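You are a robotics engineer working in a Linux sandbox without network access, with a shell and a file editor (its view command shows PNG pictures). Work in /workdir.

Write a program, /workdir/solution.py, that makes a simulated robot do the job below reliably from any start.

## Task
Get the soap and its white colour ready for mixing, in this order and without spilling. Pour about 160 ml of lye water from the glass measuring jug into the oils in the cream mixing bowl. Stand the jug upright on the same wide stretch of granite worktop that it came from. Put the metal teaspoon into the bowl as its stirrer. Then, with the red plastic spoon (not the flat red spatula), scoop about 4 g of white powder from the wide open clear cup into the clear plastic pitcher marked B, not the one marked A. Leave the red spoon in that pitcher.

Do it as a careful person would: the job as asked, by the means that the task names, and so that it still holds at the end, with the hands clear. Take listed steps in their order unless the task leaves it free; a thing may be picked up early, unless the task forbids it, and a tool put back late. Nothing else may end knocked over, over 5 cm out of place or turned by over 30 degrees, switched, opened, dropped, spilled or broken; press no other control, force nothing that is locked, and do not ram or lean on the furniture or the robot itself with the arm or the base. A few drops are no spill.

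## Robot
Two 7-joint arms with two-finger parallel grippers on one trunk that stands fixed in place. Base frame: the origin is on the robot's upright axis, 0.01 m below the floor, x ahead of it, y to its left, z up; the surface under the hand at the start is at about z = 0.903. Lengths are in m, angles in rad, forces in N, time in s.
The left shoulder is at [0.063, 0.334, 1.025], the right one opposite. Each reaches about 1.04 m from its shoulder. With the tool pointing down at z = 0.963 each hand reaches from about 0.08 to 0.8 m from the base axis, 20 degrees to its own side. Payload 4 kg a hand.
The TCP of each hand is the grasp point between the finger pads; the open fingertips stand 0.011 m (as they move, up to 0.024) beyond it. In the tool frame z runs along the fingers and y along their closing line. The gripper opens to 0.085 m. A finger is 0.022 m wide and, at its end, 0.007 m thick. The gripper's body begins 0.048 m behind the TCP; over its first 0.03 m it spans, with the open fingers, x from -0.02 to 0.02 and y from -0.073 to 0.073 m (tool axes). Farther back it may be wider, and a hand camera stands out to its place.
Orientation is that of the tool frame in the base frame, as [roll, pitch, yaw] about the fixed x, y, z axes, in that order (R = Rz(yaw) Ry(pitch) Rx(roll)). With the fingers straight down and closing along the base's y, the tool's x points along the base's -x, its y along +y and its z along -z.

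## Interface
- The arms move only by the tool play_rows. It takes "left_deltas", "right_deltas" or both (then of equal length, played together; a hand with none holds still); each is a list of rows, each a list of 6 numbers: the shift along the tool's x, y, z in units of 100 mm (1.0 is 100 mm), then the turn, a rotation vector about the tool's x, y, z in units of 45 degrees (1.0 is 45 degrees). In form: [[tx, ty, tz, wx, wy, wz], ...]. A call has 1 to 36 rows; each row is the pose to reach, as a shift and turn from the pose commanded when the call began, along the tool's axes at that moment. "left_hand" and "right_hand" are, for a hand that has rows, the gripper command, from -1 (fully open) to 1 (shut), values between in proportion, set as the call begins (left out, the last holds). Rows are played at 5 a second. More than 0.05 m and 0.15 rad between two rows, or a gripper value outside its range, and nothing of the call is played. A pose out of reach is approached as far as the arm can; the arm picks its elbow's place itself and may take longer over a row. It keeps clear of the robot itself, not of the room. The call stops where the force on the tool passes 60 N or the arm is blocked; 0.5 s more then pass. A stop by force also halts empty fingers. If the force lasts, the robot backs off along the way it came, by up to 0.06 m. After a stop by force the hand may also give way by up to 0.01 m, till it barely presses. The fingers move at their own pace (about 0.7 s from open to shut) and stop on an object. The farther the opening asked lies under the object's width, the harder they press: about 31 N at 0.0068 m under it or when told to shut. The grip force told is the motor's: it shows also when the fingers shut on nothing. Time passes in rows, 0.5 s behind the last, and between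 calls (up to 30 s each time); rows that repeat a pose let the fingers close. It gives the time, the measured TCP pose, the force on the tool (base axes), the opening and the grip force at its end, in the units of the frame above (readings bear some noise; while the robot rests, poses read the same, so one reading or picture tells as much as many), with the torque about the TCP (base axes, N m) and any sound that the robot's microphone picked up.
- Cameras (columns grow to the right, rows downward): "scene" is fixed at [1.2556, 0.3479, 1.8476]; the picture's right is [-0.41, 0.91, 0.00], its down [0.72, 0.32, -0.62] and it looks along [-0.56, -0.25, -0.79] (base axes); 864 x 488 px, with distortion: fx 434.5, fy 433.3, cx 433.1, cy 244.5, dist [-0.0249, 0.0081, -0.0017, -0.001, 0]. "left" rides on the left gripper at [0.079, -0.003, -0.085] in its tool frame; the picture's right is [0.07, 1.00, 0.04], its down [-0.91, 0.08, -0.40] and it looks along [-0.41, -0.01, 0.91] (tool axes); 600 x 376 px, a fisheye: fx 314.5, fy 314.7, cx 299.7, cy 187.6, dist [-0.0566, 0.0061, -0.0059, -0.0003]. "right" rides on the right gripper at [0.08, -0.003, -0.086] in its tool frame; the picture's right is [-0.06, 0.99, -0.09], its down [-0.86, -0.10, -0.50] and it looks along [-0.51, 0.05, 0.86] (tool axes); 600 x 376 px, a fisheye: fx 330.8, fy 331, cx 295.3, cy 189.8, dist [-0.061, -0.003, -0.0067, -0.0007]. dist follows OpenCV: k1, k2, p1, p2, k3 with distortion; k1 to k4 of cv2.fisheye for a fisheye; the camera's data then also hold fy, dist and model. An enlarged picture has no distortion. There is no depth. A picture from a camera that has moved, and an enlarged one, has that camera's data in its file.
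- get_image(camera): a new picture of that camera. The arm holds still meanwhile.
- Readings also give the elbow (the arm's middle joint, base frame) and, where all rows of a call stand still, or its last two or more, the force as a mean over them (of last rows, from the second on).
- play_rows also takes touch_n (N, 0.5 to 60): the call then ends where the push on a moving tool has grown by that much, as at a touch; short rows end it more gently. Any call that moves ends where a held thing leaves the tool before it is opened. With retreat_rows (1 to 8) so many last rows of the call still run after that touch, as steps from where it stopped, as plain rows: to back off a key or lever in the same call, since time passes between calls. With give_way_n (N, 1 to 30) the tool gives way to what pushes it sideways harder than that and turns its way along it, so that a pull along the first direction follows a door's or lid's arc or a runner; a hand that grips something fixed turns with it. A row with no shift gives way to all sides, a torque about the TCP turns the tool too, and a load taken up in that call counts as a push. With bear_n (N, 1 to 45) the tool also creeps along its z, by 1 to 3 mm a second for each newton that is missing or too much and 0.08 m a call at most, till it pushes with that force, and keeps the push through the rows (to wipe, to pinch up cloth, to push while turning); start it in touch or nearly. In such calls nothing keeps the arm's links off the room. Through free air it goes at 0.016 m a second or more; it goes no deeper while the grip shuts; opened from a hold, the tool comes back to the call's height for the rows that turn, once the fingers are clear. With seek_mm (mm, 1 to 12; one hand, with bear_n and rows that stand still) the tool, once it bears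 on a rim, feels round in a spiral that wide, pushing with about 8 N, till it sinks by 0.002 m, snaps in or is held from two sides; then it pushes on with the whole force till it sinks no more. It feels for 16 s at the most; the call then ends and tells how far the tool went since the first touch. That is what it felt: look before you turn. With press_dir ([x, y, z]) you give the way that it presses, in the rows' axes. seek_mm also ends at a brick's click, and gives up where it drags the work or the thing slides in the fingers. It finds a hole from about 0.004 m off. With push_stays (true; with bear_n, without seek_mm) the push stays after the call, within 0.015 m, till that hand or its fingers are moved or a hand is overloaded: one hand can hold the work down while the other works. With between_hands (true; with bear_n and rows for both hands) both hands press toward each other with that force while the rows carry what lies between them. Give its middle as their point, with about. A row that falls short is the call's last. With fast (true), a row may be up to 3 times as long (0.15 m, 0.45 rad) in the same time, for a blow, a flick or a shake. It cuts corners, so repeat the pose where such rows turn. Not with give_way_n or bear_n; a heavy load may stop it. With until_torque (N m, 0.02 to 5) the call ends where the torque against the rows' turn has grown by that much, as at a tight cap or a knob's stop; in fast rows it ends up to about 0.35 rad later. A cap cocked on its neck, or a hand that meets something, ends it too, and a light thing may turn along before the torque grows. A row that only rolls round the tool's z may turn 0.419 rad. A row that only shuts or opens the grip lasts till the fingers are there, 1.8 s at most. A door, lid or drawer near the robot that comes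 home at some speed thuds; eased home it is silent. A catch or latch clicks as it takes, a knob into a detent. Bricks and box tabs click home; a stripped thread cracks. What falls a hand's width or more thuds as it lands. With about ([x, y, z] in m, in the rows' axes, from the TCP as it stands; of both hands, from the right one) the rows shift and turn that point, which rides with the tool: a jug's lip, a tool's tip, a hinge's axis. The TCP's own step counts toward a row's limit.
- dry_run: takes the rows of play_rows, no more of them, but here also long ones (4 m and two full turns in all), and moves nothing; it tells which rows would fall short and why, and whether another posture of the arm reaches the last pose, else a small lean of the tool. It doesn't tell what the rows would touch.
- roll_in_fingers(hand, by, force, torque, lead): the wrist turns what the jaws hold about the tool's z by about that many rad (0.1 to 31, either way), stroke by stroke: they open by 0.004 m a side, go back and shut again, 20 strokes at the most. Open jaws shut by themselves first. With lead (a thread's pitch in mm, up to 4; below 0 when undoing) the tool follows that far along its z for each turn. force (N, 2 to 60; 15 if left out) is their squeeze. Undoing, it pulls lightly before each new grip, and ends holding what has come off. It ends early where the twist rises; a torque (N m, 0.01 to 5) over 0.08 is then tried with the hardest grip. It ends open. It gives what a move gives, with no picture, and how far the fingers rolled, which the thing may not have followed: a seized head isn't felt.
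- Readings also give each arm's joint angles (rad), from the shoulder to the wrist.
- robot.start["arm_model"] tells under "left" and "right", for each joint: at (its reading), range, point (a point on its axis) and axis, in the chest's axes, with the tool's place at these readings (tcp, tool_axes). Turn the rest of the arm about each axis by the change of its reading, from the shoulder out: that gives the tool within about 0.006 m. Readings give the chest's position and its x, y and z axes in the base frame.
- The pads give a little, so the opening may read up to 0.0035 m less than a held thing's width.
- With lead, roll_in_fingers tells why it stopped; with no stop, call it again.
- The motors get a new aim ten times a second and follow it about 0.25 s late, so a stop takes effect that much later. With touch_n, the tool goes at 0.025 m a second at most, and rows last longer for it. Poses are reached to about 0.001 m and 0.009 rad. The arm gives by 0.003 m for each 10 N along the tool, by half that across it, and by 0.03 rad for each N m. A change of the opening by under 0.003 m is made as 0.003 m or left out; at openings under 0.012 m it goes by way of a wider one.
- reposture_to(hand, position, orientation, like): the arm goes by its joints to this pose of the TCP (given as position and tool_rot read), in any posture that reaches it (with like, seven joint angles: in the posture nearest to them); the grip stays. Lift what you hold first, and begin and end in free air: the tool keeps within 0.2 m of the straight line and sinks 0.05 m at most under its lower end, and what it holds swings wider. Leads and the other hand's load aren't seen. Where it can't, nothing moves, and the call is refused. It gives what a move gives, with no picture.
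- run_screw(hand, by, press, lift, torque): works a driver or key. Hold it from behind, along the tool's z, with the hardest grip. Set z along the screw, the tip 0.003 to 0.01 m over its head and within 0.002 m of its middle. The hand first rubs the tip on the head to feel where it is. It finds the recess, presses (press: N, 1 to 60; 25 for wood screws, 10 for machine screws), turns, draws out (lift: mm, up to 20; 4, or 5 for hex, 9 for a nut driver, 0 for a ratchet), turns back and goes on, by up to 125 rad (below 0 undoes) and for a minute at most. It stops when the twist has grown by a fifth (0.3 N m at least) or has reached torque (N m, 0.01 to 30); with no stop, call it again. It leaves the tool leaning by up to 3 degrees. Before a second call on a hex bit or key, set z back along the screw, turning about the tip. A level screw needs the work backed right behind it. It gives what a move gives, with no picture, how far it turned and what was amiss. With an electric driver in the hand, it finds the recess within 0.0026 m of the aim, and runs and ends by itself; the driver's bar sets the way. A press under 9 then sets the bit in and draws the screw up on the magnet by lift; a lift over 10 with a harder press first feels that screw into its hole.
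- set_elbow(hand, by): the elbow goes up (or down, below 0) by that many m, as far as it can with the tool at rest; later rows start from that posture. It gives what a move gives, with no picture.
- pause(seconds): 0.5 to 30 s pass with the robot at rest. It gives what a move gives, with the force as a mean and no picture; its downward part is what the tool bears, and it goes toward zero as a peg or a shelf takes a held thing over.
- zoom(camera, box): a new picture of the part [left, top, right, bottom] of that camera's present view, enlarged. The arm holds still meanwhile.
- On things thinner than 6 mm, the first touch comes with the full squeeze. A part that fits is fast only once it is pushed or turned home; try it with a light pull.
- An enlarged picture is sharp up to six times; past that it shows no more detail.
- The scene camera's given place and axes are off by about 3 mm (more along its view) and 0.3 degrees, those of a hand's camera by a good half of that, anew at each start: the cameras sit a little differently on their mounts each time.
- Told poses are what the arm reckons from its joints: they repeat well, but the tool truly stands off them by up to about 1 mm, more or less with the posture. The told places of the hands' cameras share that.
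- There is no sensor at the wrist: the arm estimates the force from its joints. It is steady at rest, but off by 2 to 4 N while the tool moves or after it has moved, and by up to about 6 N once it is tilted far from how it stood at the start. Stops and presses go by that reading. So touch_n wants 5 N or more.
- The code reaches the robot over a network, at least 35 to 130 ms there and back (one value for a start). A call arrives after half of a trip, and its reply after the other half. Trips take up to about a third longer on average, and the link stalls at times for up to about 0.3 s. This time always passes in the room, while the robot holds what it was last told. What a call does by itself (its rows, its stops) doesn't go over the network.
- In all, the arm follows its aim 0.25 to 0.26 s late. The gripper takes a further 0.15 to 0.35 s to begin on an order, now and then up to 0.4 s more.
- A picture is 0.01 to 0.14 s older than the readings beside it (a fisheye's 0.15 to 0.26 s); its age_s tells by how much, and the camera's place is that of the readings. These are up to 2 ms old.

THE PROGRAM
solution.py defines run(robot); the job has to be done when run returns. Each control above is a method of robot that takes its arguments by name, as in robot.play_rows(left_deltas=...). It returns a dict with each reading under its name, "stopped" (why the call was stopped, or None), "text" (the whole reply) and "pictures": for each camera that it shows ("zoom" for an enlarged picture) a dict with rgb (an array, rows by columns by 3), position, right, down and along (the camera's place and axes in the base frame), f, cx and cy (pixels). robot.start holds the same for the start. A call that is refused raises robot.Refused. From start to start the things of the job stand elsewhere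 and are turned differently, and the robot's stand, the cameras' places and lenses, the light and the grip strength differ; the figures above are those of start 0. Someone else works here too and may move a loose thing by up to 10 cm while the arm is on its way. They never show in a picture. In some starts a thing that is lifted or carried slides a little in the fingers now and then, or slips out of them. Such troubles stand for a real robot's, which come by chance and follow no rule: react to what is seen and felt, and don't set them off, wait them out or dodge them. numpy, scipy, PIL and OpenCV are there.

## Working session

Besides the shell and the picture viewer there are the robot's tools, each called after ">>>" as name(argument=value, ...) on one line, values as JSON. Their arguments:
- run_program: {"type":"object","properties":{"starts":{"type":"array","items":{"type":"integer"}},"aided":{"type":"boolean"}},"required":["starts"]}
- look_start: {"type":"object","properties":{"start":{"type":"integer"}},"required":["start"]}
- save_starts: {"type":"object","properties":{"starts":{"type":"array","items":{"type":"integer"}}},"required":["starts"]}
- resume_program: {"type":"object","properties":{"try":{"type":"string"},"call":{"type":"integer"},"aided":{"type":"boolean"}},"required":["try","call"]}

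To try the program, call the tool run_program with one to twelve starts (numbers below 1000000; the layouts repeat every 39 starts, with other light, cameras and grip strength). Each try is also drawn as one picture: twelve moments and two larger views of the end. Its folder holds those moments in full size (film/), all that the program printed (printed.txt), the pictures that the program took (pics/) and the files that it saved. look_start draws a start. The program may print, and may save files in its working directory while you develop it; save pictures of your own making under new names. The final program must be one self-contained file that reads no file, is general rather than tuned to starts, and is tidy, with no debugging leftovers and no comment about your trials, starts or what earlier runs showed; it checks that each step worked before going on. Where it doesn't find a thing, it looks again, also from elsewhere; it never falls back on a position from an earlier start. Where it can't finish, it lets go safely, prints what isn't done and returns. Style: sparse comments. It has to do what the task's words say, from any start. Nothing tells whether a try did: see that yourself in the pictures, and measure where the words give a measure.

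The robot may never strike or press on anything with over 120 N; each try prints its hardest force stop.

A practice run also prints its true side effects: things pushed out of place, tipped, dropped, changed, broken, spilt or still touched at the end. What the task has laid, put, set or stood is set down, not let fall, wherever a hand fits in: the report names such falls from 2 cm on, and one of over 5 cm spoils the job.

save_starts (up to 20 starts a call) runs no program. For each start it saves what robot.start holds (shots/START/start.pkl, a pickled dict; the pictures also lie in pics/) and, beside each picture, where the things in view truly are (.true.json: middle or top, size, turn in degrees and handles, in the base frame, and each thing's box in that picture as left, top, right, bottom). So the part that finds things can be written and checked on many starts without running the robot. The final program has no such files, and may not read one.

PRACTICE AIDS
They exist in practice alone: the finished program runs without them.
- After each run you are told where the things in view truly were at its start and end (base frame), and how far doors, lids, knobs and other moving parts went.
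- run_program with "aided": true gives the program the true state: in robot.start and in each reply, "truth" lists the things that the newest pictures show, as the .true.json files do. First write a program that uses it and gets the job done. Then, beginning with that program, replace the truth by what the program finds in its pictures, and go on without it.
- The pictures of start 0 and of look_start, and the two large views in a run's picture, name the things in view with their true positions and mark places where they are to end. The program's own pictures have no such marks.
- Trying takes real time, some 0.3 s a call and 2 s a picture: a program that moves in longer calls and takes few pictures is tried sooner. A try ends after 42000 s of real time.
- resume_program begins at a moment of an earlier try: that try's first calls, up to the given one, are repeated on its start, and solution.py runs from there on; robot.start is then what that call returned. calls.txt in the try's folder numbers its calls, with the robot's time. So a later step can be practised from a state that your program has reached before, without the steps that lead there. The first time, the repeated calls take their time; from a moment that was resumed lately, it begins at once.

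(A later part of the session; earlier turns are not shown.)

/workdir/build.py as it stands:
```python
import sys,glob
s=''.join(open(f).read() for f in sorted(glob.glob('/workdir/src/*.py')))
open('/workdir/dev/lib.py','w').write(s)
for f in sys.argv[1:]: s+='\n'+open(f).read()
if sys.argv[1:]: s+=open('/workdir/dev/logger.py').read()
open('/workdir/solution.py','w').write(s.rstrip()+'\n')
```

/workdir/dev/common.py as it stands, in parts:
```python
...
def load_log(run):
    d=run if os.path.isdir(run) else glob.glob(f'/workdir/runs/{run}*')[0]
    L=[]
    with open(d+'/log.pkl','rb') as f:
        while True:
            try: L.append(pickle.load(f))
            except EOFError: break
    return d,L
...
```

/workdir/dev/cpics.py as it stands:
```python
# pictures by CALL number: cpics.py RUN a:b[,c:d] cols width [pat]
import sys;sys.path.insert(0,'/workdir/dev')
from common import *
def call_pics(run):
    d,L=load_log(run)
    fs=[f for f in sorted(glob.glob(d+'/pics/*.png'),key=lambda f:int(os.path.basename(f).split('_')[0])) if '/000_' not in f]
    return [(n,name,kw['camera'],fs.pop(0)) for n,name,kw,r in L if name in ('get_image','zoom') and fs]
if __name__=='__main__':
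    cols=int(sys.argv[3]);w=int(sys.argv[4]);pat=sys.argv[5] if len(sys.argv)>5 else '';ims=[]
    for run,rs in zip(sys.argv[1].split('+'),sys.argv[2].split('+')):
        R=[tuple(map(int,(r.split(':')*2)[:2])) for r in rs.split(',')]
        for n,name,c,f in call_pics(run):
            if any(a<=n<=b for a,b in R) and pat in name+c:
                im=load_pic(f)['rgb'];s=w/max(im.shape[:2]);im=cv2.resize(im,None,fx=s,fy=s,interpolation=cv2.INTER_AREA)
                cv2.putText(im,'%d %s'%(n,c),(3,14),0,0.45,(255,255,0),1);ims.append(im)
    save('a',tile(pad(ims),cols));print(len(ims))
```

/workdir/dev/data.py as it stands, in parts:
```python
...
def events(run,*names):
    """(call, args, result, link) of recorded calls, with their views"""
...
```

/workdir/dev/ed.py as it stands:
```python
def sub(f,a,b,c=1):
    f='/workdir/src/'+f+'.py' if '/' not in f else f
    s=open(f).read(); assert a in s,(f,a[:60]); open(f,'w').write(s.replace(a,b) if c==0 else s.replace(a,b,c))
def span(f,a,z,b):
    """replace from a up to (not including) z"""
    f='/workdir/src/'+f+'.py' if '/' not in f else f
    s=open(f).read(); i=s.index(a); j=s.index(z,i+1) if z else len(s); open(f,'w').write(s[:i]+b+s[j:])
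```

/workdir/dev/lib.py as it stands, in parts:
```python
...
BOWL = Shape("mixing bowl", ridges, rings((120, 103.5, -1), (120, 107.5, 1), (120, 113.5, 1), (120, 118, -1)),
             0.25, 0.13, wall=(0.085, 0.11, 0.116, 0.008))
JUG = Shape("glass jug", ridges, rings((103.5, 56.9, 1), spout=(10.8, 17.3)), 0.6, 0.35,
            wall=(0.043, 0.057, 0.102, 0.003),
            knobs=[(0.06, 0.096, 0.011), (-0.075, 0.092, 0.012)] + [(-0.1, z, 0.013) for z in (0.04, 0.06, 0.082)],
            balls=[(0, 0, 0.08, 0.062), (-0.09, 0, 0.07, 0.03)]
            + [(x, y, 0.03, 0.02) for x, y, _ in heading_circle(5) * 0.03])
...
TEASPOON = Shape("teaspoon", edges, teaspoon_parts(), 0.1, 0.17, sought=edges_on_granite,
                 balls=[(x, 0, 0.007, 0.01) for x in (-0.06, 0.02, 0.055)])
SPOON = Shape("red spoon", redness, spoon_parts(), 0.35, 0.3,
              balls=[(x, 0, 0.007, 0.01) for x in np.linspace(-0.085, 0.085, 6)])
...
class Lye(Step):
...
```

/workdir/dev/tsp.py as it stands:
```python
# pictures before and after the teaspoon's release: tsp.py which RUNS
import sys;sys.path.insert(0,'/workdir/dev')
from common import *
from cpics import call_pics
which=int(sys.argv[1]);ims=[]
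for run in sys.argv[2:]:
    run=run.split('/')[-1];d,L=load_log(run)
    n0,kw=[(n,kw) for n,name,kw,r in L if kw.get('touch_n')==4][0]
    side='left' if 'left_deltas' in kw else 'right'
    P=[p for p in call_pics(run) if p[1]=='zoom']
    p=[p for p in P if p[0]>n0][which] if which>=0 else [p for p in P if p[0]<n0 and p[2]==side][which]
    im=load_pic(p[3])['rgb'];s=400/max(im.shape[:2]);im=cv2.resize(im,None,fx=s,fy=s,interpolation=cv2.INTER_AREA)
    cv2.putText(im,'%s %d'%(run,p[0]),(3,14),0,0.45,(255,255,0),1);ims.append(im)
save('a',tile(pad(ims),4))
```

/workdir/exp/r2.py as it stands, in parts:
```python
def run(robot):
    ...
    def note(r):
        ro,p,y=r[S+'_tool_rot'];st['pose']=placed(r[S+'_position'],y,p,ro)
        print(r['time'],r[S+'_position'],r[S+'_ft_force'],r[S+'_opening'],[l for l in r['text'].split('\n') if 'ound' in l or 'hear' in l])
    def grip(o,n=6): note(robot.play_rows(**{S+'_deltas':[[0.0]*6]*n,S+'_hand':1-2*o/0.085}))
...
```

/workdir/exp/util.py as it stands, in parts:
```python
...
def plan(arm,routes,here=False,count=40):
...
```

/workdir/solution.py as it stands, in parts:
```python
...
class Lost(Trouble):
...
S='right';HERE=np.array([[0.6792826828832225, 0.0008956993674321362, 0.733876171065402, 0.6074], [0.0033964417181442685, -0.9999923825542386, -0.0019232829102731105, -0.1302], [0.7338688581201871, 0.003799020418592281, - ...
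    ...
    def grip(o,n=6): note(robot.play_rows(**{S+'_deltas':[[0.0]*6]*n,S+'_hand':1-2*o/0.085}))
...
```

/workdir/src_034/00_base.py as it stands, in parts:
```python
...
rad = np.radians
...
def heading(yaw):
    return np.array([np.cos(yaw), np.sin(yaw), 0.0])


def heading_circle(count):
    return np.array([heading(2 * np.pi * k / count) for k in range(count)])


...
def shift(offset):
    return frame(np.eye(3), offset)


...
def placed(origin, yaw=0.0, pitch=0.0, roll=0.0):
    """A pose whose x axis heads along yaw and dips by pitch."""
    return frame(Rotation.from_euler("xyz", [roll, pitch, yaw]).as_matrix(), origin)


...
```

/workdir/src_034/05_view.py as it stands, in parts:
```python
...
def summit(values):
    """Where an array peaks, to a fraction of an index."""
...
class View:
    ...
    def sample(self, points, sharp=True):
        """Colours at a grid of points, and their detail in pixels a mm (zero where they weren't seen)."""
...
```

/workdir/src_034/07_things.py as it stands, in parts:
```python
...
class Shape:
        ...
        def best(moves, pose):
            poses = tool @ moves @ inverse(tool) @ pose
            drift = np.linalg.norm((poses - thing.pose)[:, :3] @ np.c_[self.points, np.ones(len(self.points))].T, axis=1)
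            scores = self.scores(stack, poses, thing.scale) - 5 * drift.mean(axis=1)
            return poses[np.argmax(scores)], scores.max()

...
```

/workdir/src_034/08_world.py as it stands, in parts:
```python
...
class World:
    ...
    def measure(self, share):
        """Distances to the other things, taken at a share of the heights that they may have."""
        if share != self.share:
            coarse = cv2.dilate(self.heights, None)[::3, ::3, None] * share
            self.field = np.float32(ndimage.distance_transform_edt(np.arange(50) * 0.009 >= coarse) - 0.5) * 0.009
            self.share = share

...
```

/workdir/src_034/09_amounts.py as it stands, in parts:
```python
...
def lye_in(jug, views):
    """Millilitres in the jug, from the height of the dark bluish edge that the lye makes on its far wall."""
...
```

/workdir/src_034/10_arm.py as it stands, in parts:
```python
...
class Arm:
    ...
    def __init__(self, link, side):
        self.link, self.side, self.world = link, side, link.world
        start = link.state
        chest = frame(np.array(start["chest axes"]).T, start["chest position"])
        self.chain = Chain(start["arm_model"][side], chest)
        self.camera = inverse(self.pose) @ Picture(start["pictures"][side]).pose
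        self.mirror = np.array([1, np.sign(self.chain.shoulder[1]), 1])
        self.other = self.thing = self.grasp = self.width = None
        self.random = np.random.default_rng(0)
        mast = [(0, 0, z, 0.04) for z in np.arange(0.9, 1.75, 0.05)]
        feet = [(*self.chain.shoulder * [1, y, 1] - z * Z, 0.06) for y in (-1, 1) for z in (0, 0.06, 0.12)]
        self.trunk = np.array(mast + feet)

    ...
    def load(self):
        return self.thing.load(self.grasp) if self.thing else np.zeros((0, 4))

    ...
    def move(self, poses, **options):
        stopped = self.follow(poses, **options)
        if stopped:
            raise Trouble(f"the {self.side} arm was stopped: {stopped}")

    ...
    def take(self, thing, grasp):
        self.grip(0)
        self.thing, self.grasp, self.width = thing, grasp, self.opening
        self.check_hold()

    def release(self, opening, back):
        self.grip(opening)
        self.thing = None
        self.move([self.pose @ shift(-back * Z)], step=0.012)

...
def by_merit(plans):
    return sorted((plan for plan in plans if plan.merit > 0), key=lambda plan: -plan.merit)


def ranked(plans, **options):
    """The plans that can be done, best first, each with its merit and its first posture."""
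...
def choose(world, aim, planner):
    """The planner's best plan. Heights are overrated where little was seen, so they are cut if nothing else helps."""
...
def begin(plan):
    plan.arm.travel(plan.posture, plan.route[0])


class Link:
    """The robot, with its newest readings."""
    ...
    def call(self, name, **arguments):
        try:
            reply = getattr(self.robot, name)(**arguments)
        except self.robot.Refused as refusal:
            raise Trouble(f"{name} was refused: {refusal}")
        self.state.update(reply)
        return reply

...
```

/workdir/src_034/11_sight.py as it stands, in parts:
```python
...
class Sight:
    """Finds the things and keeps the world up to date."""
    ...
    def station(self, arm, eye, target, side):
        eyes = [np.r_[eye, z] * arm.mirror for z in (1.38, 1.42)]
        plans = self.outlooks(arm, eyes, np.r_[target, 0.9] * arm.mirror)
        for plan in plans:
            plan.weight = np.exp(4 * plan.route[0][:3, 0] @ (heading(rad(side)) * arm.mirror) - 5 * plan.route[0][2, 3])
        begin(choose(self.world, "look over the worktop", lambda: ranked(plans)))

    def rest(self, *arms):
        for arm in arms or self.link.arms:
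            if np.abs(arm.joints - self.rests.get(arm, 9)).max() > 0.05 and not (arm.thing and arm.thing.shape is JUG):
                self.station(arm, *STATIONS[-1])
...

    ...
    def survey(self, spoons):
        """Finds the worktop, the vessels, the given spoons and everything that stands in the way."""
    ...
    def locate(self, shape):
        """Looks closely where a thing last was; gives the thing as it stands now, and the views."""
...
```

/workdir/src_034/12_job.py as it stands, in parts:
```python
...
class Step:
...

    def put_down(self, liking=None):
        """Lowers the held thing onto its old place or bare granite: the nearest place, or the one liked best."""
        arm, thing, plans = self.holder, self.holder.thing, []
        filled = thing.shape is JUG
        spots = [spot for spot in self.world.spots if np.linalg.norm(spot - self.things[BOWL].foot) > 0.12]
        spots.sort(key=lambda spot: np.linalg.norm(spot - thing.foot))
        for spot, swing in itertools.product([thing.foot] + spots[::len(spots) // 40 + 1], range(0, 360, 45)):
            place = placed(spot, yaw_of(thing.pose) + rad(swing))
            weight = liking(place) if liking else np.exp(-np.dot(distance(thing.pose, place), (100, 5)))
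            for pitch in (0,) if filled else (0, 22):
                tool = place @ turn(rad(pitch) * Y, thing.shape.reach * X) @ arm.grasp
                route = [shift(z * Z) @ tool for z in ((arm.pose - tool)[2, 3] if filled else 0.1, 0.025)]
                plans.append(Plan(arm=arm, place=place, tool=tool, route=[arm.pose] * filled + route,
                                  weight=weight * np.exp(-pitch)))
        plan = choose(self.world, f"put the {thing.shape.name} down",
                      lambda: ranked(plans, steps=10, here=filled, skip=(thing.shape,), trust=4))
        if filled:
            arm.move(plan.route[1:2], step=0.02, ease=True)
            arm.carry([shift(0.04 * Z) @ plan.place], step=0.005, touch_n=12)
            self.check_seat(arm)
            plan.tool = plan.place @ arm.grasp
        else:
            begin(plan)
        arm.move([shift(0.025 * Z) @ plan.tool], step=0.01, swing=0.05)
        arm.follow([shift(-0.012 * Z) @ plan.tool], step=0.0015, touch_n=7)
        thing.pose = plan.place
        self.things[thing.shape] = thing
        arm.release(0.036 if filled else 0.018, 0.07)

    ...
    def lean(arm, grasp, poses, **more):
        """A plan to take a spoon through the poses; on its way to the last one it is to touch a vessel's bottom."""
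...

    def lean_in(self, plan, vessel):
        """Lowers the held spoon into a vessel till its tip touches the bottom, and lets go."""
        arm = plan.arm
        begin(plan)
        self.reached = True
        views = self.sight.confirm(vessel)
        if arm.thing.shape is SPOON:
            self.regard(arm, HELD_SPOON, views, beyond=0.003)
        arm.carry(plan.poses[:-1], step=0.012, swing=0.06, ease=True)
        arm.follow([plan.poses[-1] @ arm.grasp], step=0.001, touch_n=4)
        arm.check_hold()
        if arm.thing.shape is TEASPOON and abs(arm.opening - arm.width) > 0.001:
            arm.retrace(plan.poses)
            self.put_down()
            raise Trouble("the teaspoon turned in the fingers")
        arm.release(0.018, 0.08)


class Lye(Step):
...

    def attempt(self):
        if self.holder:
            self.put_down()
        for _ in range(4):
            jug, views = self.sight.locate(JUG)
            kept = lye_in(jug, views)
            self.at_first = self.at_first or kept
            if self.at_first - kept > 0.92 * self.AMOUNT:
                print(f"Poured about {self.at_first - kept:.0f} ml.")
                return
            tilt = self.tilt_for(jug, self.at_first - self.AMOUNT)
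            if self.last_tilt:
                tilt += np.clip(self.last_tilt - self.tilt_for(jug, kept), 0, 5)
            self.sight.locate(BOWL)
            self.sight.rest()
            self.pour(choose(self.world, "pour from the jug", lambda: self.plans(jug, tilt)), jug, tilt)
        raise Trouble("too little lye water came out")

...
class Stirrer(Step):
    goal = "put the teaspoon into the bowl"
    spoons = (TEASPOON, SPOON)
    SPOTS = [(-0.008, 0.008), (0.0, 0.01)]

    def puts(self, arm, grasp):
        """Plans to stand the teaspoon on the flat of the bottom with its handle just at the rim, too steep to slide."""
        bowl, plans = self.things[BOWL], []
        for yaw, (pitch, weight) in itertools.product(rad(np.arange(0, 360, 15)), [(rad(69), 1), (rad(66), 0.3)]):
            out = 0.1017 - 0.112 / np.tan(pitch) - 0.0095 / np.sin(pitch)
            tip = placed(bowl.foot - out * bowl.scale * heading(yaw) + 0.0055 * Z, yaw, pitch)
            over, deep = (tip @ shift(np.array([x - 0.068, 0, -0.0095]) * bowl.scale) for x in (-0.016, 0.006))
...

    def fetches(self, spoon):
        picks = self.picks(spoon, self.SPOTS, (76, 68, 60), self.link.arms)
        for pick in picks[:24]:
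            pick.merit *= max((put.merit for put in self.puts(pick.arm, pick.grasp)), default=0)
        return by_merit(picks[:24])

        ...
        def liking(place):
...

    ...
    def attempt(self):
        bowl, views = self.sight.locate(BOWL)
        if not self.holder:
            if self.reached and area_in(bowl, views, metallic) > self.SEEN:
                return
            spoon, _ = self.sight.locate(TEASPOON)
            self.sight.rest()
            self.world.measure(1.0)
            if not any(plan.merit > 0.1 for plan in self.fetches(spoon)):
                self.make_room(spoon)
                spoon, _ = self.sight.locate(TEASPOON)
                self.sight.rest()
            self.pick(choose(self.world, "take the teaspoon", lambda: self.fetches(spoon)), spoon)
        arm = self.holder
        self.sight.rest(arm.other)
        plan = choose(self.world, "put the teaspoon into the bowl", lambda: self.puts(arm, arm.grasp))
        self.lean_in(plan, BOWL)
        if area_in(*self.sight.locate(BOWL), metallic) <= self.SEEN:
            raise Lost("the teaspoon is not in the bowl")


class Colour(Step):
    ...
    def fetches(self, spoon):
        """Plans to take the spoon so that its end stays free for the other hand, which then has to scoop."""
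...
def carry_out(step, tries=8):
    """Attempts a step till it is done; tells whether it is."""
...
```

>>> resume_program(try="034_start44778", call=212, aided=true)

```text
start 44778: the program ran to its end; ended at 328 s after 7 calls; force stops 0; side effects: none; picture: runs/037_start44778/film.png
truly, at the start (base frame, m): glass measuring jug middle [0.3, -0.434, 0.958], turned -73.0 degrees; mixing bowl middle [0.563, -0.13, 0.966], turned 175.0 degrees; teaspoon middle [0.247, -0.082, 0.912], turned 150.0 degrees; plastic spoon middle [0.365, 0.165, 0.908], turned -81.0 degrees; clear powder cup middle [0.305, 0.028, 0.944], turned -9.0 degrees; plastic pitcher middle [0.576, 0.116, 0.975], turned -22.0 degrees; washing-up liquid pump middle [0.484, -0.434, 1.077], slid to -0.0 (shut 0.0, open 0.013); washing-up liquid bottle middle [0.478, -0.425, 0.976], turned 34.0 degrees; tub lid middle [0.481, 0.44, 1.019], turned -77.0 degrees; kaolin clay tub middle [0.481, 0.44, 0.966], turned -77.0 degrees; wooden soap mould middle [0.647, 0.281, 0.95], turned 176.0 degrees
truly, at the end (base frame, m): glass measuring jug middle [0.301, -0.435, 0.958], turned -72.0 degrees; mixing bowl middle [0.563, -0.13, 0.966], turned 175.0 degrees; teaspoon middle [0.563, -0.132, 0.918], turned 177.0 degrees; plastic spoon middle [0.365, 0.165, 0.908], turned -81.0 degrees; clear powder cup middle [0.305, 0.028, 0.944], turned -9.0 degrees; plastic pitcher middle [0.576, 0.116, 0.975], turned -22.0 degrees; small mica pot middle [0.733, -0.23, 0.926], turned 134.0 degrees; menthol jar middle [0.777, -0.094, 0.947], turned 149.0 degrees; washing-up liquid pump middle [0.484, -0.434, 1.077], slid to -0.0 (shut 0.0, open 0.013); washing-up liquid bottle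 middle [0.478, -0.425, 0.976], turned 34.0 degrees; tub lid middle [0.481, 0.44, 1.019], turned -77.0 degrees; green mica pouch middle [0.876, -0.19, 1.007], turned -144.0 degrees; black glove middle [0.73, -0.432, 0.915], turned -93.0 degrees; kaolin clay tub middle [0.481, 0.44, 0.966], turned -77.0 degrees; clear cup lid middle [0.837, 0.083, 0.911], turned 117.0 degrees; wooden soap mould middle [0.647, 0.281, 0.95], turned 176.0 degrees
truly, parts that move: washing-up liquid pump slides from 0 (shut) to 13 (open) mm: -0 at the start, -0 to -0 on the way, -0 at the end
319.7 [0.5568, -0.1294, 0.9997] [-0.2, 1.7, 0.0] 0.0068 []
324.1 [0.5576, -0.1295, 0.9843] [1.5, 0.1, 1.4] 0.0068 []
    [([0.562, -0.13, 0.959], 48, [0.903, 1.016])]
326.4 [0.5575, -0.1295, 0.9844] [1.2, 0.2, 0.7] 0.018 []
    [([0.563, -0.132, 0.918], 3, [0.907, 0.928])]
328.4 [0.5239, -0.1287, 1.0574] [0.6, 1.8, 0.6] 0.018 []
```

```bash
cd /workdir && export OPENBLAS_NUM_THREADS=1 && cat dev/holds.py; cat dev/data.py; cat exp/trace.py
```

```text
import sys;sys.path.insert(0,'/workdir/dev')
from data import *
ims=[]
for r in sys.argv[1:]:
  print(r,end=' ');k=0
  for n,a,res,link in events(r,'search'):
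    if len(a[2])>6 or not res or a[1] not in (BOWL,PITCHER): continue
    k+=1
    if k>7: break
    f=metallic if a[1] is BOWL else reddish
    print(n,a[1].name[0],area_in(res[0],a[2],f),end='; ')
    if k>1:
      P=apply(shift(res[0].foot+0.06*Z),Grid(*around((0,0),0.12),0.001).at(0))
      for v in a[2][:3]:
        rgb=v.sample(P)[0];ims+=[np.uint8(rgb.clip(0,255))[::2,::2],np.uint8(np.dstack([f(rgb)*255]*3))[::2,::2]]
  print()
save('a',tile(ims,12))
import sys;sys.path.insert(0,'/workdir/dev')
from common import *
from lib import *
import time
SURV=sorted(glob.glob('/workdir/runs/014_*'))+sorted(glob.glob('/workdir/runs/013_*'))
class Replay:
    def __init__(s,start): s.start=start
def survey(run,upto=10**9):
    """link, views, truth of a logged run"""
    d,L=load_log(run)
    fs=[f for f in sorted(glob.glob(d+'/pics/*.png'),key=lambda f:int(os.path.basename(f).split('_')[0])) if '/000_' not in f]
    st=L[0][3];st['pictures']={c:load_pic(f'{d}/pics/000_{c}.png') for c in ('scene','left','right')}
    link=Link(Replay(st));T={};views=[link.view('scene',st['pictures']['scene'])];last={'scene':views[0]};views[0].n=0
    for n,name,kw,r in L:
        if n>upto: break
        for t in r.get('truth',[]):
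            if t['name']=='plastic pitcher' and t['centre'][1]>0.42: t['name']='pitcher A'
            T.setdefault(t['name'],t)
        if n==0: continue
        link.state.update({k:v for k,v in r.items() if k!='pictures'})
        if name=='get_image':
            c=kw['camera'];last[c]=link.view(c,load_pic(fs.pop(0)));views.append(last[c]);last[c].n=n;last[c].state=dict(link.state)
        elif name=='zoom': last[kw['camera']].add(Picture(load_pic(fs.pop(0))))
    return link,views,T
def up(im):
    im=np.asarray(im)
    return np.ascontiguousarray(np.clip(im,0,255).astype(np.uint8)[::-1,::-1])
def ready(run):
    link,V,T=survey(run);top,m,e=pickle.load(open('/workdir/cache/'+os.path.basename(run)+'.pkl','rb'))
    link.mounts.update(m);link.world.top=top
    for v,x in zip(V,e): v.error=x
    return link,V,T,top
def tpose(T,name,top,dx=0):
    t=T[name];return placed([*t['centre'][:2],top],rad(t['yaw']))@shift([dx,0,0])
NAMES=((BOWL,'mixing bowl',0),(JUG,'glass measuring jug',0.0254),(PITCHER,'plastic pitcher',0.0108),(CUP,'clear powder cup',0),(TEASPOON,'teaspoon',0),(SPOON,'plastic spoon',0))
def events(run,*names):
    """(call, args, result, link) of recorded calls, with their views"""
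    import lib
    d,L=load_log(run)
    fs=[f for f in sorted(glob.glob(d+'/pics/*.png'),key=lambda f:int(os.path.basename(f).split('_')[0])) if '/000_' not in f]
    file={n:fs.pop(0) for n,name,kw,r in L if name in('get_image','zoom') and fs}
    st=L[0][3];st['pictures']={c:load_pic(f'{d}/pics/000_{c}.png') for c in ('scene','left','right')};link=Link(Replay(st))
    def view(n):
        link.state.update({k:v for l in L[:n+1] for k,v in l[3].items() if k!='pictures'});v=link.view(L[n][2]['camera'],load_pic(file[n]));v.n=n
        while n+1<len(L) and L[n+1][1]=='zoom': n+=1;v.add(Picture(load_pic(file[n])))
        return v
    def heavy(x):
        if isinstance(x,tuple): return view(x[1]) if x[0]=='view' else getattr(lib,x[1]) if x[0]=='shape' else Thing(heavy(x[1]),*x[2:])
        return [heavy(y) for y in x] if isinstance(x,list) else x
    link.at=view
    if not names: yield link;return
    with open(d+'/events.pkl','rb') as f:
        while f.peek(1):
            name,n,a,r,m,top,things=pickle.load(f)
            if name in names:
                link.mounts.update(m);link.world.top=top;link.world.things={t.shape:t for t in heavy(things)};yield n,heavy(a),heavy(r),link

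# dev tracing: prints what the steps see and decide
def _say(*a):
    print('  #%d t%.0f' % (_R._n, _R_state().get('time', 0)), *a)
_LINK = []
def _R_state():
    return _LINK[0].state if _LINK else {}
def _wrapm(owner, name, show):
    old = getattr(owner, name) if not isinstance(owner, dict) else owner[name]
    def new(*a, **k):
        import time as _t
        t0 = _t.process_time()
        r = old(*a, **k)
        try:
            s = show(r, *a, **k)
        except Exception as e:
            s = 'show failed %r' % e
        if s is not None: _say(name, s, '(%.1fs)' % (_t.process_time() - t0))
        return r
    if isinstance(owner, dict): owner[name] = new
    else: setattr(owner, name, new)
def _th(t):
    return '%s %.4f %.4f %.4f yaw %.1f s %.3f score %.2f' % (t.shape.name, *t.foot, np.degrees(yaw_of(t.pose)), t.scale, t.score)
_wrapm(Link, '__init__', lambda r, s, robot: _LINK.append(s))
_wrapm(Sight, 'search', lambda r, s, shape, views, *a, **k: '%d views: ' % len(views) + (_th(r[0]) + ' next %s' % ['%.2f' % t.score for t in r[1:3]] if r else 'no ' + shape.name))
_wrapm(Shape, 'in_hand', lambda r, s, views, thing, tool, *a, **k: '%s score %.2f d %s mm w %s deg' % (s.name, r.score, np.round(difference(thing.pose, r.pose)[0] * 1000, 1), np.round(np.degrees(difference(thing.pose, r.pose)[1]), 1)))
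_wrapm(globals(), 'choose', lambda r, w, aim, planner: '%s: merit %.2f share %.1f %s' % (aim, r.merit, w.share, getattr(getattr(r, 'arm', None), 'side', '')) if 'worktop' not in aim else None)
_wrapm(globals(), 'lye_in', lambda r, *a: '%.0f' % r)
_wrapm(globals(), 'powder_on', lambda r, *a, **k: '%.2f' % r)
_wrapm(Arm, 'take', lambda r, s, *a: '%s opening %.4f z %.4f' % (s.side, s.opening, s.pose[2, 3] - s.world.top))
def _keep(r, s, *a, **k):
    np.save('heights%d.npy' % _R._n, np.uint8(s.world.heights * 200))
    return 'top %.4f' % s.world.top
_wrapm(Sight, 'survey', _keep)
import pickle as _pk
def _light(x):
    if isinstance(x, View): return ('view', x.n)
    if isinstance(x, Thing): return ('thing', _light(x.shape), x.pose, x.scale, x.score)
    if isinstance(x, Shape): return ('shape', next(k for k, v in globals().items() if v is x))
    if isinstance(x, (list, tuple)): return [_light(y) for y in x]
    return x if isinstance(x, (np.ndarray, float, int, str, bool, np.generic)) else None
def _record(name):
    def f(r, *a, **k):
        L = _LINK[0]
        with open('events.pkl', 'ab') as g: _pk.dump((name, _R._n, _light(a), _light(r), L.mounts, L.world.top, _light(list(L.world.things.values()))), g)
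    return f
_wrapm(Link, 'view', lambda r, *a, **k: setattr(r, 'n', _R._n))
_wrapm(Shape, 'in_hand', _record('in_hand')); _wrapm(Sight, 'search', _record('search')); _wrapm(globals(), 'powder_on', _record('powder_on')); _wrapm(globals(), 'lye_in', _record('lye_in'))
_wrapm(Thing, 'seen_in', _record('seen_in')); _wrapm(Thing, 'seen_in', lambda r, s, v: None if r else 'NOT ' + s.shape.name)
_wrapm(globals(), 'area_in', _record('area_in')); _wrapm(globals(), 'area_in', lambda r, *a: '%s' % r); _wrapm(globals(), 'face_up', lambda r, *a: None if r else 'FLIPPED')
```

```bash
cd /workdir && export OPENBLAS_NUM_THREADS=1 && grep -h "area_in" runs/034_*/out.txt | awk '{printf "%s ",$4}'; echo; cat > /tmp/lev.py <<'E'
import sys;sys.path.insert(0,'/workdir/dev')
from data import *
for r in sys.argv[1:]:
  print(r,end=' ')
  for n,a,res,link in events(r,'search'):
    if len(a[2])>6 or not res or a[1] is not BOWL: continue
    b=res[0];zs=np.arange(0.03,0.07,0.0005);rs=np.arange(0.085,0.103,0.0005);S=np.zeros((len(zs),len(rs)))
    for v in a[2]:
        for i,z in enumerate(zs):
            P=b.foot+(rs[:,None,None]*heading_circle(90)+z*Z)*b.scale
            rgb,d=v.sample(P);t=np.log(rgb[...,2]+20)-np.log(rgb[...,0]+20)
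            S[i]+=np.gradient(t,axis=0).mean(axis=1)
    i,j=np.unravel_index(S.argmax(),S.shape);print(n,'z %.1f r %.1f'%(zs[i]*1000,rs[j]*1000),end='; ')
    if n>200: break
  print()
E
python3 /tmp/lev.py 034_start44778 034_start39001 034_start49111 034_start54892
```

```text
865 666 620 870 841 958 930 1025 1362 960 1889 1351 2297 836 1058 1550 982 974 847 1120 987 881 822 842 
034_start44778 104 z 44.5 r 94.0; 170 z 47.5 r 94.5; 233 z 48.0 r 94.0; 
034_start39001 108 z 45.0 r 93.5; 173 z 49.0 r 94.0; 233 z 49.0 r 94.0; 
034_start49111 105 z 44.0 r 94.0; 172 z 48.5 r 94.5; 230 z 48.0 r 94.5; 
034_start54892 108 z 45.5 r 93.5; 174 z 49.0 r 94.5; 238 z 50.5 r 93.5; 
```

```bash
cd /workdir && export OPENBLAS_NUM_THREADS=1 && cat > dev/lev.py <<'E'
# level in the bowl before and after the pour
import sys;sys.path.insert(0,'/workdir/dev')
from data import *
for r in sys.argv[1:]:
  r=r.split('/')[-1];print(r,end=' ');k=0
  for n,a,res,link in events(r,'search'):
    if len(a[2])>6 or not res or a[1] is not BOWL: continue
    b=res[0];zs=np.arange(0.036,0.06,0.0005);rs=np.arange(0.087,0.101,0.00025);S=np.zeros((len(zs),len(rs)))
    for v in a[2]:
        for i,z in enumerate(zs):
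            P=b.foot+(rs[:,None,None]*heading_circle(120)+z*Z)*b.scale
            rgb,d=v.sample(P);t=np.log(rgb[...,2]+20)-np.log(rgb[...,0]+20)
            S[i]+=np.gradient(t,axis=0).mean(axis=1)
    i,j=summit(ndimage.gaussian_filter(S,1.5));print(n,'z %.1f r %.1f'%(36+i/2,87+j/4),end='; ');k+=1
    if k>2: break
  print([l.strip() for l in open(f'/workdir/runs/{r}/out.txt') if l.startswith('Poured')],'s %.3f'%b.scale)
E
python3 dev/lev.py runs/034_*
```

```text
034_start39001 108 z 44.4 r 93.7; 173 z 48.8 r 94.0; 233 z 48.5 r 94.2; ['Poured about 158 ml.'] s 1.002
034_start40445 113 z 45.6 r 93.6; 179 z 48.8 r 94.1; 240 z 48.5 r 94.3; ['Poured about 163 ml.'] s 1.001
034_start41889 105 z 45.5 r 93.3; 171 z 49.0 r 94.0; 228 z 49.4 r 93.9; ['Poured about 164 ml.'] s 1.004
034_start43333 111 z 44.1 r 93.7; 177 z 48.6 r 94.0; 225 z 48.1 r 94.0; ['Poured about 168 ml.'] s 0.991
034_start44778 104 z 45.0 r 93.7; 170 z 48.0 r 94.3; 233 z 47.7 r 94.0; ['Poured about 157 ml.'] s 1.020
034_start46222 103 z 46.3 r 93.0; 170 z 49.8 r 93.9; 230 z 50.2 r 94.0; ['Poured about 165 ml.'] s 1.005
034_start47666 103 z 45.7 r 93.8; 168 z 49.5 r 94.4; 228 z 49.9 r 94.3; ['Poured about 164 ml.'] s 1.019
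034_start49111 105 z 43.8 r 93.9; 172 z 48.1 r 94.3; 230 z 48.0 r 94.4; ['Poured about 164 ml.'] s 1.018
034_start50555 101 z 45.8 r 93.4; 168 z 50.1 r 94.0; 229 z 49.3 r 94.0; ['Poured about 166 ml.'] s 0.995
034_start51999 111 z 46.0 r 93.4; 178 z 49.4 r 93.9; 275 z 48.8 r 94.0; ['Poured about 150 ml.'] s 1.001
034_start53444 107 z 44.9 r 93.7; 174 z 49.2 r 94.4; 214 z 49.2 r 94.3; ['Poured about 159 ml.'] s 0.993
034_start54892 108 z 45.4 r 93.5; 174 z 48.8 r 94.5; 238 z 50.5 r 93.4; ['Poured about 166 ml.'] s 1.016
```

```bash
cd /workdir && export OPENBLAS_NUM_THREADS=1 && for d in runs/034_*; do grep -h "lye_in" $d/out.txt | awk '{printf "%s ",$4}'; echo -n "| "; done; echo
PYTHONPATH=dev:$PYTHONPATH python3 - <<'E'
from ed import *
span('12_job','    SPOTS = [(-0.008, 0.008), (0.0, 0.01)]','    def fetches(self, spoon):\n        picks','''    SPOTS = [(-0.009, 0.008), (-0.003, 0.01)]

    def puts(self, arm, grasp):
        """Plans to set the teaspoon's tip on the bowl's bottom, as flat as it goes with the fingers over the liquid."""
        bowl, plans = self.things[BOWL], []
        for yaw, ahead in itertools.product(rad(np.arange(0, 360, 15)), (0.045, 0.02, 0.0)):
            tip = placed(bowl.foot + ahead * heading(yaw), yaw, rad(46))
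            poses = [shift(z * Z) @ tip @ shift((-0.068, 0, -0.0095)) for z in (0.16, 0.022, 0.0)]
            plans.append(self.lean(arm, grasp, poses, weight=1 + 5 * ahead))
        return ranked(plans, steps=12, opening=0.018, trust=4)

''')
E
cat dev/ed.py; sed -n '/^class Stirrer/,/^class Colour/p' src/12_job.py | head -24; cat dev/logger.py; cat dev/fakeall.py
```

```text
289 131 | 290 128 | 289 125 | 279 112 | 306 149 | 295 131 | 302 138 | 301 138 | 278 112 | 286 136 | 281 123 | 296 130 | 
def sub(f,a,b,c=1):
    f='/workdir/src/'+f+'.py' if '/' not in f else f
    s=open(f).read(); assert a in s,(f,a[:60]); open(f,'w').write(s.replace(a,b) if c==0 else s.replace(a,b,c))
def span(f,a,z,b):
    """replace from a up to (not including) z"""
    f='/workdir/src/'+f+'.py' if '/' not in f else f
    s=open(f).read(); i=s.index(a); j=s.index(z,i+1) if z else len(s); open(f,'w').write(s[:i]+b+s[j:])
class Stirrer(Step):
    goal = "put the teaspoon into the bowl"
    spoons = (TEASPOON, SPOON)
    SPOTS = [(-0.009, 0.008), (-0.003, 0.01)]

    def puts(self, arm, grasp):
        """Plans to set the teaspoon's tip on the bowl's bottom, as flat as it goes with the fingers over the liquid."""
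        bowl, plans = self.things[BOWL], []
        for yaw, ahead in itertools.product(rad(np.arange(0, 360, 15)), (0.045, 0.02, 0.0)):
            tip = placed(bowl.foot + ahead * heading(yaw), yaw, rad(46))
            poses = [shift(z * Z) @ tip @ shift((-0.068, 0, -0.0095)) for z in (0.16, 0.022, 0.0)]
            plans.append(self.lean(arm, grasp, poses, weight=1 + 5 * ahead))
        return ranked(plans, steps=12, opening=0.018, trust=4)

    def fetches(self, spoon):
        picks = self.picks(spoon, self.SPOTS, (76, 68, 60), self.link.arms)
        for pick in picks[:24]:
            pick.merit *= max((put.merit for put in self.puts(pick.arm, pick.grasp)), default=0)
        return by_merit(picks[:24])

    def make_room(self, spoon):
        """Lays a teaspoon that can't be taken at a slant on a roomier place."""
        def liking(place):
            laid = Thing(TEASPOON, place, spoon.scale, spoon.score)

import pickle as _pickle, time as _time
class _Logged:
    def __init__(self, robot):
        self._r = robot; self.start = robot.start; self.Refused = robot.Refused
        self._f = open('log.pkl', 'wb'); self._n = 0; self._g = open('times.txt', 'w', buffering=1); self._t0 = _time.time(); self._g.write(_time.ctime() + '\n')
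        self._put('start', {}, robot.start)
    def _put(self, name, kw, rep):
        rep = dict(rep)
        rep['pictures'] = {c: {k: v for k, v in p.items() if k != 'rgb'} for c, p in rep.get('pictures', {}).items()}
        _pickle.dump((self._n, name, kw, rep), self._f); self._f.flush()
    def __getattr__(self, name):
        def f(**kw):
            t0 = _time.time()
            if t0 - self._t0 > globals().get('LIMIT', 1e9): raise SystemError('real time limit')
            try:
                rep = getattr(self._r, name)(**kw)
            except self.Refused as e:
                print('   [refused]', self._n, name, str(e)[:200], np.round(kw.get('like', 0), 2)); raise
            self._n += 1
            self._g.write('%d %s real %.1f sim %s\n' % (self._n, name, _time.time() - t0, rep.get('time')))
            self._put(name, kw, rep)
            if rep.get('stopped'): print('   [stopped]', self._n, name, rep['stopped'][:150])
            return rep
        return f
_run = run
def run(robot):
    np.set_printoptions(precision=4, suppress=True, linewidth=160)
    global _R
    _R = _Logged(robot)
    import sys, traceback
    out = sys.stdout; sys.stdout = open('out.txt', 'w', buffering=1); t = _time.time()
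    try: _run(_R)
    except Exception: traceback.print_exc(file=sys.stdout)
    sys.stdout = out
    print('real %.0f s |' % (_time.time() - t), open('out.txt').read().strip().split('\n')[-1][:150])
# whole job, kinematics only, on true layouts (or on the worlds of traced runs): fakeall.py [layouts|runs]
import sys;sys.path.insert(0,'/workdir/dev')
from plantest import *
import lib,io,contextlib
def one(n):
    S,tag=setup(int(n.split('start')[-1])%39);W=S.world;log=[]
    if 'start' in n:
        f=sorted(glob.glob(f'/workdir/runs/{n}/heights*.npy'),key=lambda f:int(f.split('heights')[1][:-4]))[0]
        link=next(events(n,'lye_in'))[3];W.top=link.world.top;W.things.clear();W.things.update(link.world.things);W.furnish(np.float32(np.load(f))/200)
    P=Grid((0.27,-0.35),(0.62,0.36),0.024).at(W.top).reshape(-1,3);W.spots=P[W.clearance(P+0.07*Z,0)>0.055]
    def locate(shape): S.circle(W.things[shape].middle);return W.things[shape],[]
    S.locate=locate;S.confirm=lambda s:None;amounts=[290,130]
    lib.area_in=lambda*a:999;lib.lye_in=lambda*a:amounts[len(amounts)>1 and any('glass' in l for l in log)];lib.powder_on=lambda*a:4.0;Step.regard=lambda*a,**k:False;lib.face_up=lambda*a:True
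    def ch(w,aim,p):
        r=choose(w,aim,p)
        if 'worktop' not in aim: log.append('%s %.2f%s'%(aim.replace('the ','').replace('red spoon','R').replace('teaspoon','T')[:12],r.merit,'' if w.share==1 else '!%.1f'%w.share))
        return r
    lib.choose=ch;out=io.StringIO()
    with contextlib.redirect_stdout(out):
        try:
            for st in (Lye(S),Stirrer(S),Colour(S)):
                if not carry_out(st,1): break
            finish(Step(S))
        except KeyError as e: print('unseen')
    return '%s%s '%(n,tag)+'|'.join(dict.fromkeys(l for l in log if float(l.split()[-1].split('!')[0])<0.5 or '!' in l))+' '+out.getvalue().replace('Poured about 160 ml.\n','').replace('Scooped about 4.0 g.\n','').strip()
if __name__=='__main__':
    with Pool(2) as p:
        for o in p.imap(one,sys.argv[1:] or map(str,range(39))): print(o,flush=True)
```

```bash
cd /workdir && export OPENBLAS_NUM_THREADS=1 && PYTHONPATH=dev:$PYTHONPATH python3 - <<'E'
from ed import *
span('12_job','    def puts(self, arm, grasp):','    def attempt(self):\n        bowl, views','''    def puts(self, arm, grasp):
        """Plans to set the teaspoon's tip on the bowl's bottom, as flat as it goes with the fingers kept dry."""
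        bowl, plans = self.things[BOWL], []
        for yaw, ahead in itertools.product(rad(np.arange(0, 360, 15)), (0.035, 0.015, -0.005)):
            tips = [bowl.foot + (ahead + x) * heading(yaw) + z * Z for x, z in self.DESCENT]
            poses = [placed(tip, yaw, rad(47)) @ shift((-0.068, 0, -0.0095)) for tip in tips]
            plans.append(self.lean(arm, grasp, poses, weight=1 + 5 * ahead))
        return ranked(plans, steps=12, opening=0.018, trust=4)

    def fetches(self, spoon):
        picks = self.picks(spoon, self.SPOTS, (76, 68, 84, 60, 92, 102), self.link.arms)[:24]
        for pick in picks:
            pick.merit *= max((put.merit for put in self.puts(pick.arm, pick.grasp)), default=0)
        return by_merit(picks)

''')
sub('12_job','''    SPOTS = [(-0.009, 0.008), (-0.003, 0.01)]
''','''    SPOTS = [(-0.009, 0.008), (-0.003, 0.01)]
    DESCENT = [(0.02, 0.16), (0.02, 0.028), (0, 0.009), (0, -0.003)]
''')
span('12_job','            self.world.measure(1.0)\n            if not any(plan.merit > 0.1','            self.pick(choose(self.world, "take the teaspoon", lambda: self.fetches','')
span('12_job','        if arm.thing.shape is TEASPOON and abs(','        arm.release(0.018, 0.08)','')
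sub('12_job','''    def put_down(self, liking=None):
        """Lowers the held thing onto its old place or bare granite: the nearest place, or the one liked best."""''','''    def put_down(self):
        """Lowers the held thing onto its old place or, failing that, the nearest bare granite."""''')
sub('12_job','weight = liking(place) if liking else np.exp(','weight = np.exp(')
sub('10_arm','self.other = self.thing = self.grasp = self.width = None','self.other = self.thing = self.grasp = None')
sub('10_arm','self.thing, self.grasp, self.width = thing, grasp, self.opening','self.thing, self.grasp = thing, grasp')
E
python3 build.py && time python3 dev/fakeall.py $(ls runs | grep ^034_) 030_start15600 030_start19538 030_start3905 029_start20011 029_start10007
```

```text
034_start39001* take T 0.35 
034_start40445*  
034_start41889   
034_start43333  take T 0.21!0.8 
034_start44778   
034_start46222*  
034_start47666   
034_start49111   
034_start50555* pour from ju 0.47 
034_start51999  take T 0.39 
034_start53444* take T 0.44|take R 0.25 
034_start54892* take T 0.21|take R 0.45|scoop 0.48 !! 62 left slack 0.05 err 0.0 [-0.2995 -0.2989  0.0437  2.4818 -0.2637  0.8507 -1.9372]
  !! 63 left slack 0.01 err 0.0 [-0.2922 -0.2631  0.0515  2.5227 -0.2827  0.7769 -1.9084]
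  !! 64 left slack 0.01 err 0.0 [-0.2928 -0.2656  0.0509  2.52   -0.2812  0.782  -1.9106]
  !! 65 left slack 0.01 err 0.0 [-0.2928 -0.2656  0.0509  2.52   -0.2812  0.782  -1.9106]
  !! 66 left slack 0.01 err 0.0 [-0.2928 -0.2656  0.0509  2.52   -0.2812  0.782  -1.9106]
  !! 67 left slack 0.01 err 0.0 [-0.2928 -0.2656  0.0509  2.52   -0.2812  0.782  -1.9106]
  !! 68 left slack 0.02 err 0.0 [-0.3153 -0.4074  0.0264  2.2779 -0.2184  1.1543 -2.026 ]
030_start15600* pour from ju 0.40|take R 0.12 
030_start19538  take T 0.02|take R 0.16|scoop 0.24 
030_start3905* take T 0.15|take R 0.40 
029_start20011  take T 0.25!0.6|look at R 0.18 
029_start10007  take T 0.30|leave R in p 0.34 
real	2m27.393s
user	4m39.953s
sys	0m7.777s
```

```bash
cd /workdir && export OPENBLAS_NUM_THREADS=1 && cat > exp/w1.py <<'E'

def run(robot):
    sight = Sight(Link(robot)); W = sight.world; lye = Lye(sight); res = []
    sight.survey((TEASPOON, SPOON))
    def weigh():
        jug, views = sight.locate(JUG); ml = lye_in(jug, views); sight.rest()
        plan = choose(W, "weigh", lambda: lye.plans(jug, 58)); arm = plan.arm
        F = lambda: sight.link.call('pause', seconds=10)[arm.side + '_ft_force'][2]
        arm.grip(0.036); begin(plan); low = plan.route[1]; out = []
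        for k in range(3):
            arm.move([low], step=0.005); arm.move([shift(0.011 * Z) @ low], step=0.002); a = F()
            arm.move([low], step=0.002); arm.grip(0); arm.move([shift(0.011 * Z) @ low], step=0.002); b = F()
            if k < 2: arm.move([low], step=0.002)
            arm.grip(0.036); out.append(round(a - b, 2))
        out.append(round(F() - b, 2)); arm.move([low @ shift(-0.08 * Z)])
        res.append((round(ml), out)); print(res)
    weigh(); carry_out(lye, 2); weigh()
    lye.AMOUNT = 250; lye.last_tilt = None
    carry_out(lye, 2); weigh()
    carry_out(Stirrer(sight), 3); sight.rest()
    print(res)
LIMIT = 5000
E
python3 build.py exp/trace.py exp/w1.py && python3 -m pyflakes solution.py | head
```

```text
python3.13: No module named pyflakes
```

>>> run_program(starts=[47666,19538,3905])

```text
start 47666: the program ran to its end; ended at 864 s after 445 calls; force stops 0; side effects: none; picture: runs/038_start47666/film.png
truly, at the start (base frame, m): glass measuring jug middle [0.394, -0.319, 0.955], turned -19.0 degrees; mixing bowl middle [0.614, -0.089, 0.964], turned 173.0 degrees; teaspoon middle [0.4, 0.333, 0.909], turned -155.0 degrees; plastic spoon middle [0.267, -0.096, 0.905], turned -58.0 degrees; clear powder cup middle [0.421, 0.025, 0.942], turned 125.0 degrees; plastic pitcher middle [0.689, 0.19, 0.972], turned -173.0 degrees
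truly, at the end (base frame, m): glass measuring jug middle [0.39, -0.327, 0.955], turned -18.0 degrees; mixing bowl middle [0.614, -0.089, 0.964], turned 173.0 degrees; teaspoon middle [0.607, -0.088, 0.915], turned 153.0 degrees; plastic spoon middle [0.267, -0.096, 0.905], turned -58.0 degrees; clear powder cup middle [0.421, 0.025, 0.942], turned 125.0 degrees; plastic pitcher middle [0.689, 0.19, 0.972], turned -173.0 degrees
real 2886 s | [(302, [9.6, 9.3, 9.4, 9.8]), (136, [6.6, 6.6, 7.7, 7.5]), (62, [7.0, 5.2, 7.1, 7.3])]

start 19538: the program ran to its end; ended at 937 s after 453 calls; force stops 0; side effects: teaspoon was let fall 4 cm into its place; picture: runs/038_start19538/film.png
truly, at the start (base frame, m): glass measuring jug middle [0.373, -0.363, 0.94], turned 74.0 degrees; mixing bowl middle [0.411, -0.037, 0.948], turned 180.0 degrees; granite worktop top [0.608, -0.004, 0.888], turned -176.0 degrees; teaspoon middle [0.233, -0.016, 0.895], turned 71.0 degrees; plastic spoon middle [0.328, 0.374, 0.891], turned -154.0 degrees; clear powder cup middle [0.267, 0.228, 0.926], turned -141.0 degrees; plastic pitcher middle [0.5, 0.219, 0.957], turned 158.0 degrees
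truly, at the end (base frame, m): glass measuring jug middle [0.375, -0.359, 0.94], turned 74.0 degrees; mixing bowl middle [0.411, -0.037, 0.948], turned 180.0 degrees; granite worktop top [0.608, -0.004, 0.888], turned -176.0 degrees; teaspoon middle [0.408, -0.033, 0.9], turned 126.0 degrees; plastic spoon middle [0.328, 0.374, 0.891], turned -154.0 degrees; clear powder cup middle [0.267, 0.228, 0.926], turned -141.0 degrees; plastic pitcher middle [0.5, 0.219, 0.957], turned 158.0 degrees; purple mica pouch middle [0.331, 0.609, 0.993], turned 134.0 degrees; tub lid middle [0.527, 0.573, 1.0], turned 170.0 degrees
truly, parts that move: top tool chest drawer slides from 0 (shut) to 466 (open) mm: 0 at the start, 0 to 0 on the way, 0 at the end
real 2868 s | [(292, [11.5, 13.0, 12.7, 12.3]), (130, [9.6, 8.4, 10.8, 9.0]), (60, [8.8, 10.0, 7.7, 7.4])]

start 3905: the program ran to its end; ended at 832 s after 437 calls; force stops 0; side effects: teaspoon was let fall 5 cm into its place; picture: runs/038_start3905/film.png
truly, at the start (base frame, m): glass measuring jug middle [0.51, -0.36, 0.943], turned -50.0 degrees; mixing bowl middle [0.606, -0.07, 0.951], turned 179.0 degrees; teaspoon middle [0.429, 0.296, 0.898], turned -121.0 degrees; plastic spoon middle [0.311, -0.339, 0.894], turned 55.0 degrees; clear powder cup middle [0.295, 0.11, 0.929], turned -89.0 degrees; plastic pitcher middle [0.631, 0.175, 0.959], turned 85.0 degrees
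truly, at the end (base frame, m): glass measuring jug middle [0.503, -0.364, 0.943], turned -45.0 degrees; mixing bowl middle [0.606, -0.07, 0.951], turned 179.0 degrees; teaspoon middle [0.607, -0.071, 0.904], turned 180.0 degrees; plastic spoon middle [0.311, -0.339, 0.894], turned 55.0 degrees; clear powder cup middle [0.295, 0.11, 0.929], turned -89.0 degrees; plastic pitcher middle [0.631, 0.175, 0.959], turned 85.0 degrees
real 2609 s | [(286, [8.3, 6.8, 8.3, 9.6]), (133, [5.4, 2.4, 5.1, 7.0]), (53, [4.8, 3.9, 6.0, 6.5])]
```

```bash
cd /workdir && export OPENBLAS_NUM_THREADS=1
python3 - <<'E'
import sys;sys.path.insert(0,'/workdir/dev')
from data import *
for r in ('038_start47666','038_start19538','038_start3905'):
    d,L=load_log(r);top=float([l for l in open(d+'/out.txt') if ' survey ' in l][0].split()[4])
    i=[i for i,x in enumerate(L) if x[2].get('touch_n')==4][0];s='left' if 'left_deltas' in L[i][2] else 'right'
    j=[j for j,x in enumerate(L) if x[2].get('touch_n')==5][-1]
    print(r,top)
    for k in (j,j+4,i-1,i,i+1):
        b=L[k][3];print('  ',k,np.round(np.subtract(b[s+'_position'],(0,0,top)),4),np.round(np.degrees(b[s+'_tool_rot'])),b[s+'_opening'],b[s+'_ft_force'],bool(b['stopped']),[x for x in b if 'left' not in x and 'right' not in x and x not in('time','text','stopped','pictures','chest position','chest axes')])
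E
python3 dev/tsp.py -1 runs/038_*
```

```text
038_start47666 0.9019
   412 [0.4095 0.3377 0.0265] [180.  14.  25.] 0.0179 [-0.1, -0.6, 0.1] True []
   416 [0.4094 0.3378 0.0277] [180.  14.  25.] 0.0069 [0.2, -1.2, -1.3] False []
   425 [ 0.6534 -0.1102  0.0777] [180. -33. -30.] 0.0069 [-1.2, -1.5, -1.2] False []
   426 [ 0.6527 -0.1099  0.077 ] [180. -33. -30.] 0.0069 [-0.2, -1.5, -0.2] True []
   427 [ 0.6527 -0.1099  0.0771] [180. -33. -30.] 0.0179 [0.3, -1.7, -0.9] False []
038_start19538 0.887
   421 [ 0.2276 -0.0329  0.0277] [-180.   22. -109.] 0.0176 [-0.3, 2.1, 1.3] True []
   425 [ 0.2276 -0.0331  0.0287] [-180.   22. -109.] 0.0068 [-0.7, 2.1, 0.9] False []
   434 [ 0.4161 -0.0483  0.0842] [-180.  -25.  -60.] 0.0068 [0.1, 1.9, 0.9] False []
   435 [ 0.4175 -0.0482  0.0789] [-180.  -25.  -60.] 0.0068 [1.1, 1.2, -1.0] True []
   436 [ 0.4166 -0.0476  0.0789] [-180.  -25.  -60.] 0.018 [1.4, 1.2, -1.1] False []
038_start3905 0.8906
   401 [0.4357 0.3048 0.0256] [-180.    6.   59.] 0.0181 [-2.0, 0.1, 0.7] True []
   405 [0.4359 0.3046 0.0267] [-180.    6.   59.] 0.0068 [-2.0, 0.1, 0.1] False []
   417 [ 0.6526 -0.0702  0.0788] [-180.  -41.   -0.] 0.0065 [-4.0, 1.8, -0.5] False []
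   418 [ 0.6534 -0.0692  0.0775] [-180.  -41.   -0.] 0.0065 [-2.3, 2.2, 0.0] True []
   419 [ 0.653  -0.0699  0.0774] [-180.  -41.   -0.] 0.0181 [-1.4, 2.0, -0.6] False []
```

```bash
cd /workdir && python3 - <<'E'
import json,glob
t=json.load(open(glob.glob('/workdir/shots/6/pics/*scene*.true.json')[0]))
print(t.keys());print([x['name'] for x in t['things']]);print({k:v for k,v in t.items() if k!='things'})
print({k for x in t['things'] for k in x})
E
grep -l goal shots/*/pics/*.json start0/pics/*.json | head -3
```

```text
dict_keys(['time_s', 'things'])
['glass measuring jug', 'mixing bowl', 'teaspoon', 'plastic spoon', 'clear powder cup', 'plastic pitcher', 'washing-up liquid pump', 'washing-up liquid bottle']
{'time_s': 0.0}
{'axis', 'box', 'size', 'name', 'centre', 'moves', 'shut_open', 'now', 'yaw', 'tilt', 'foot_top_z', 'handles'}
```

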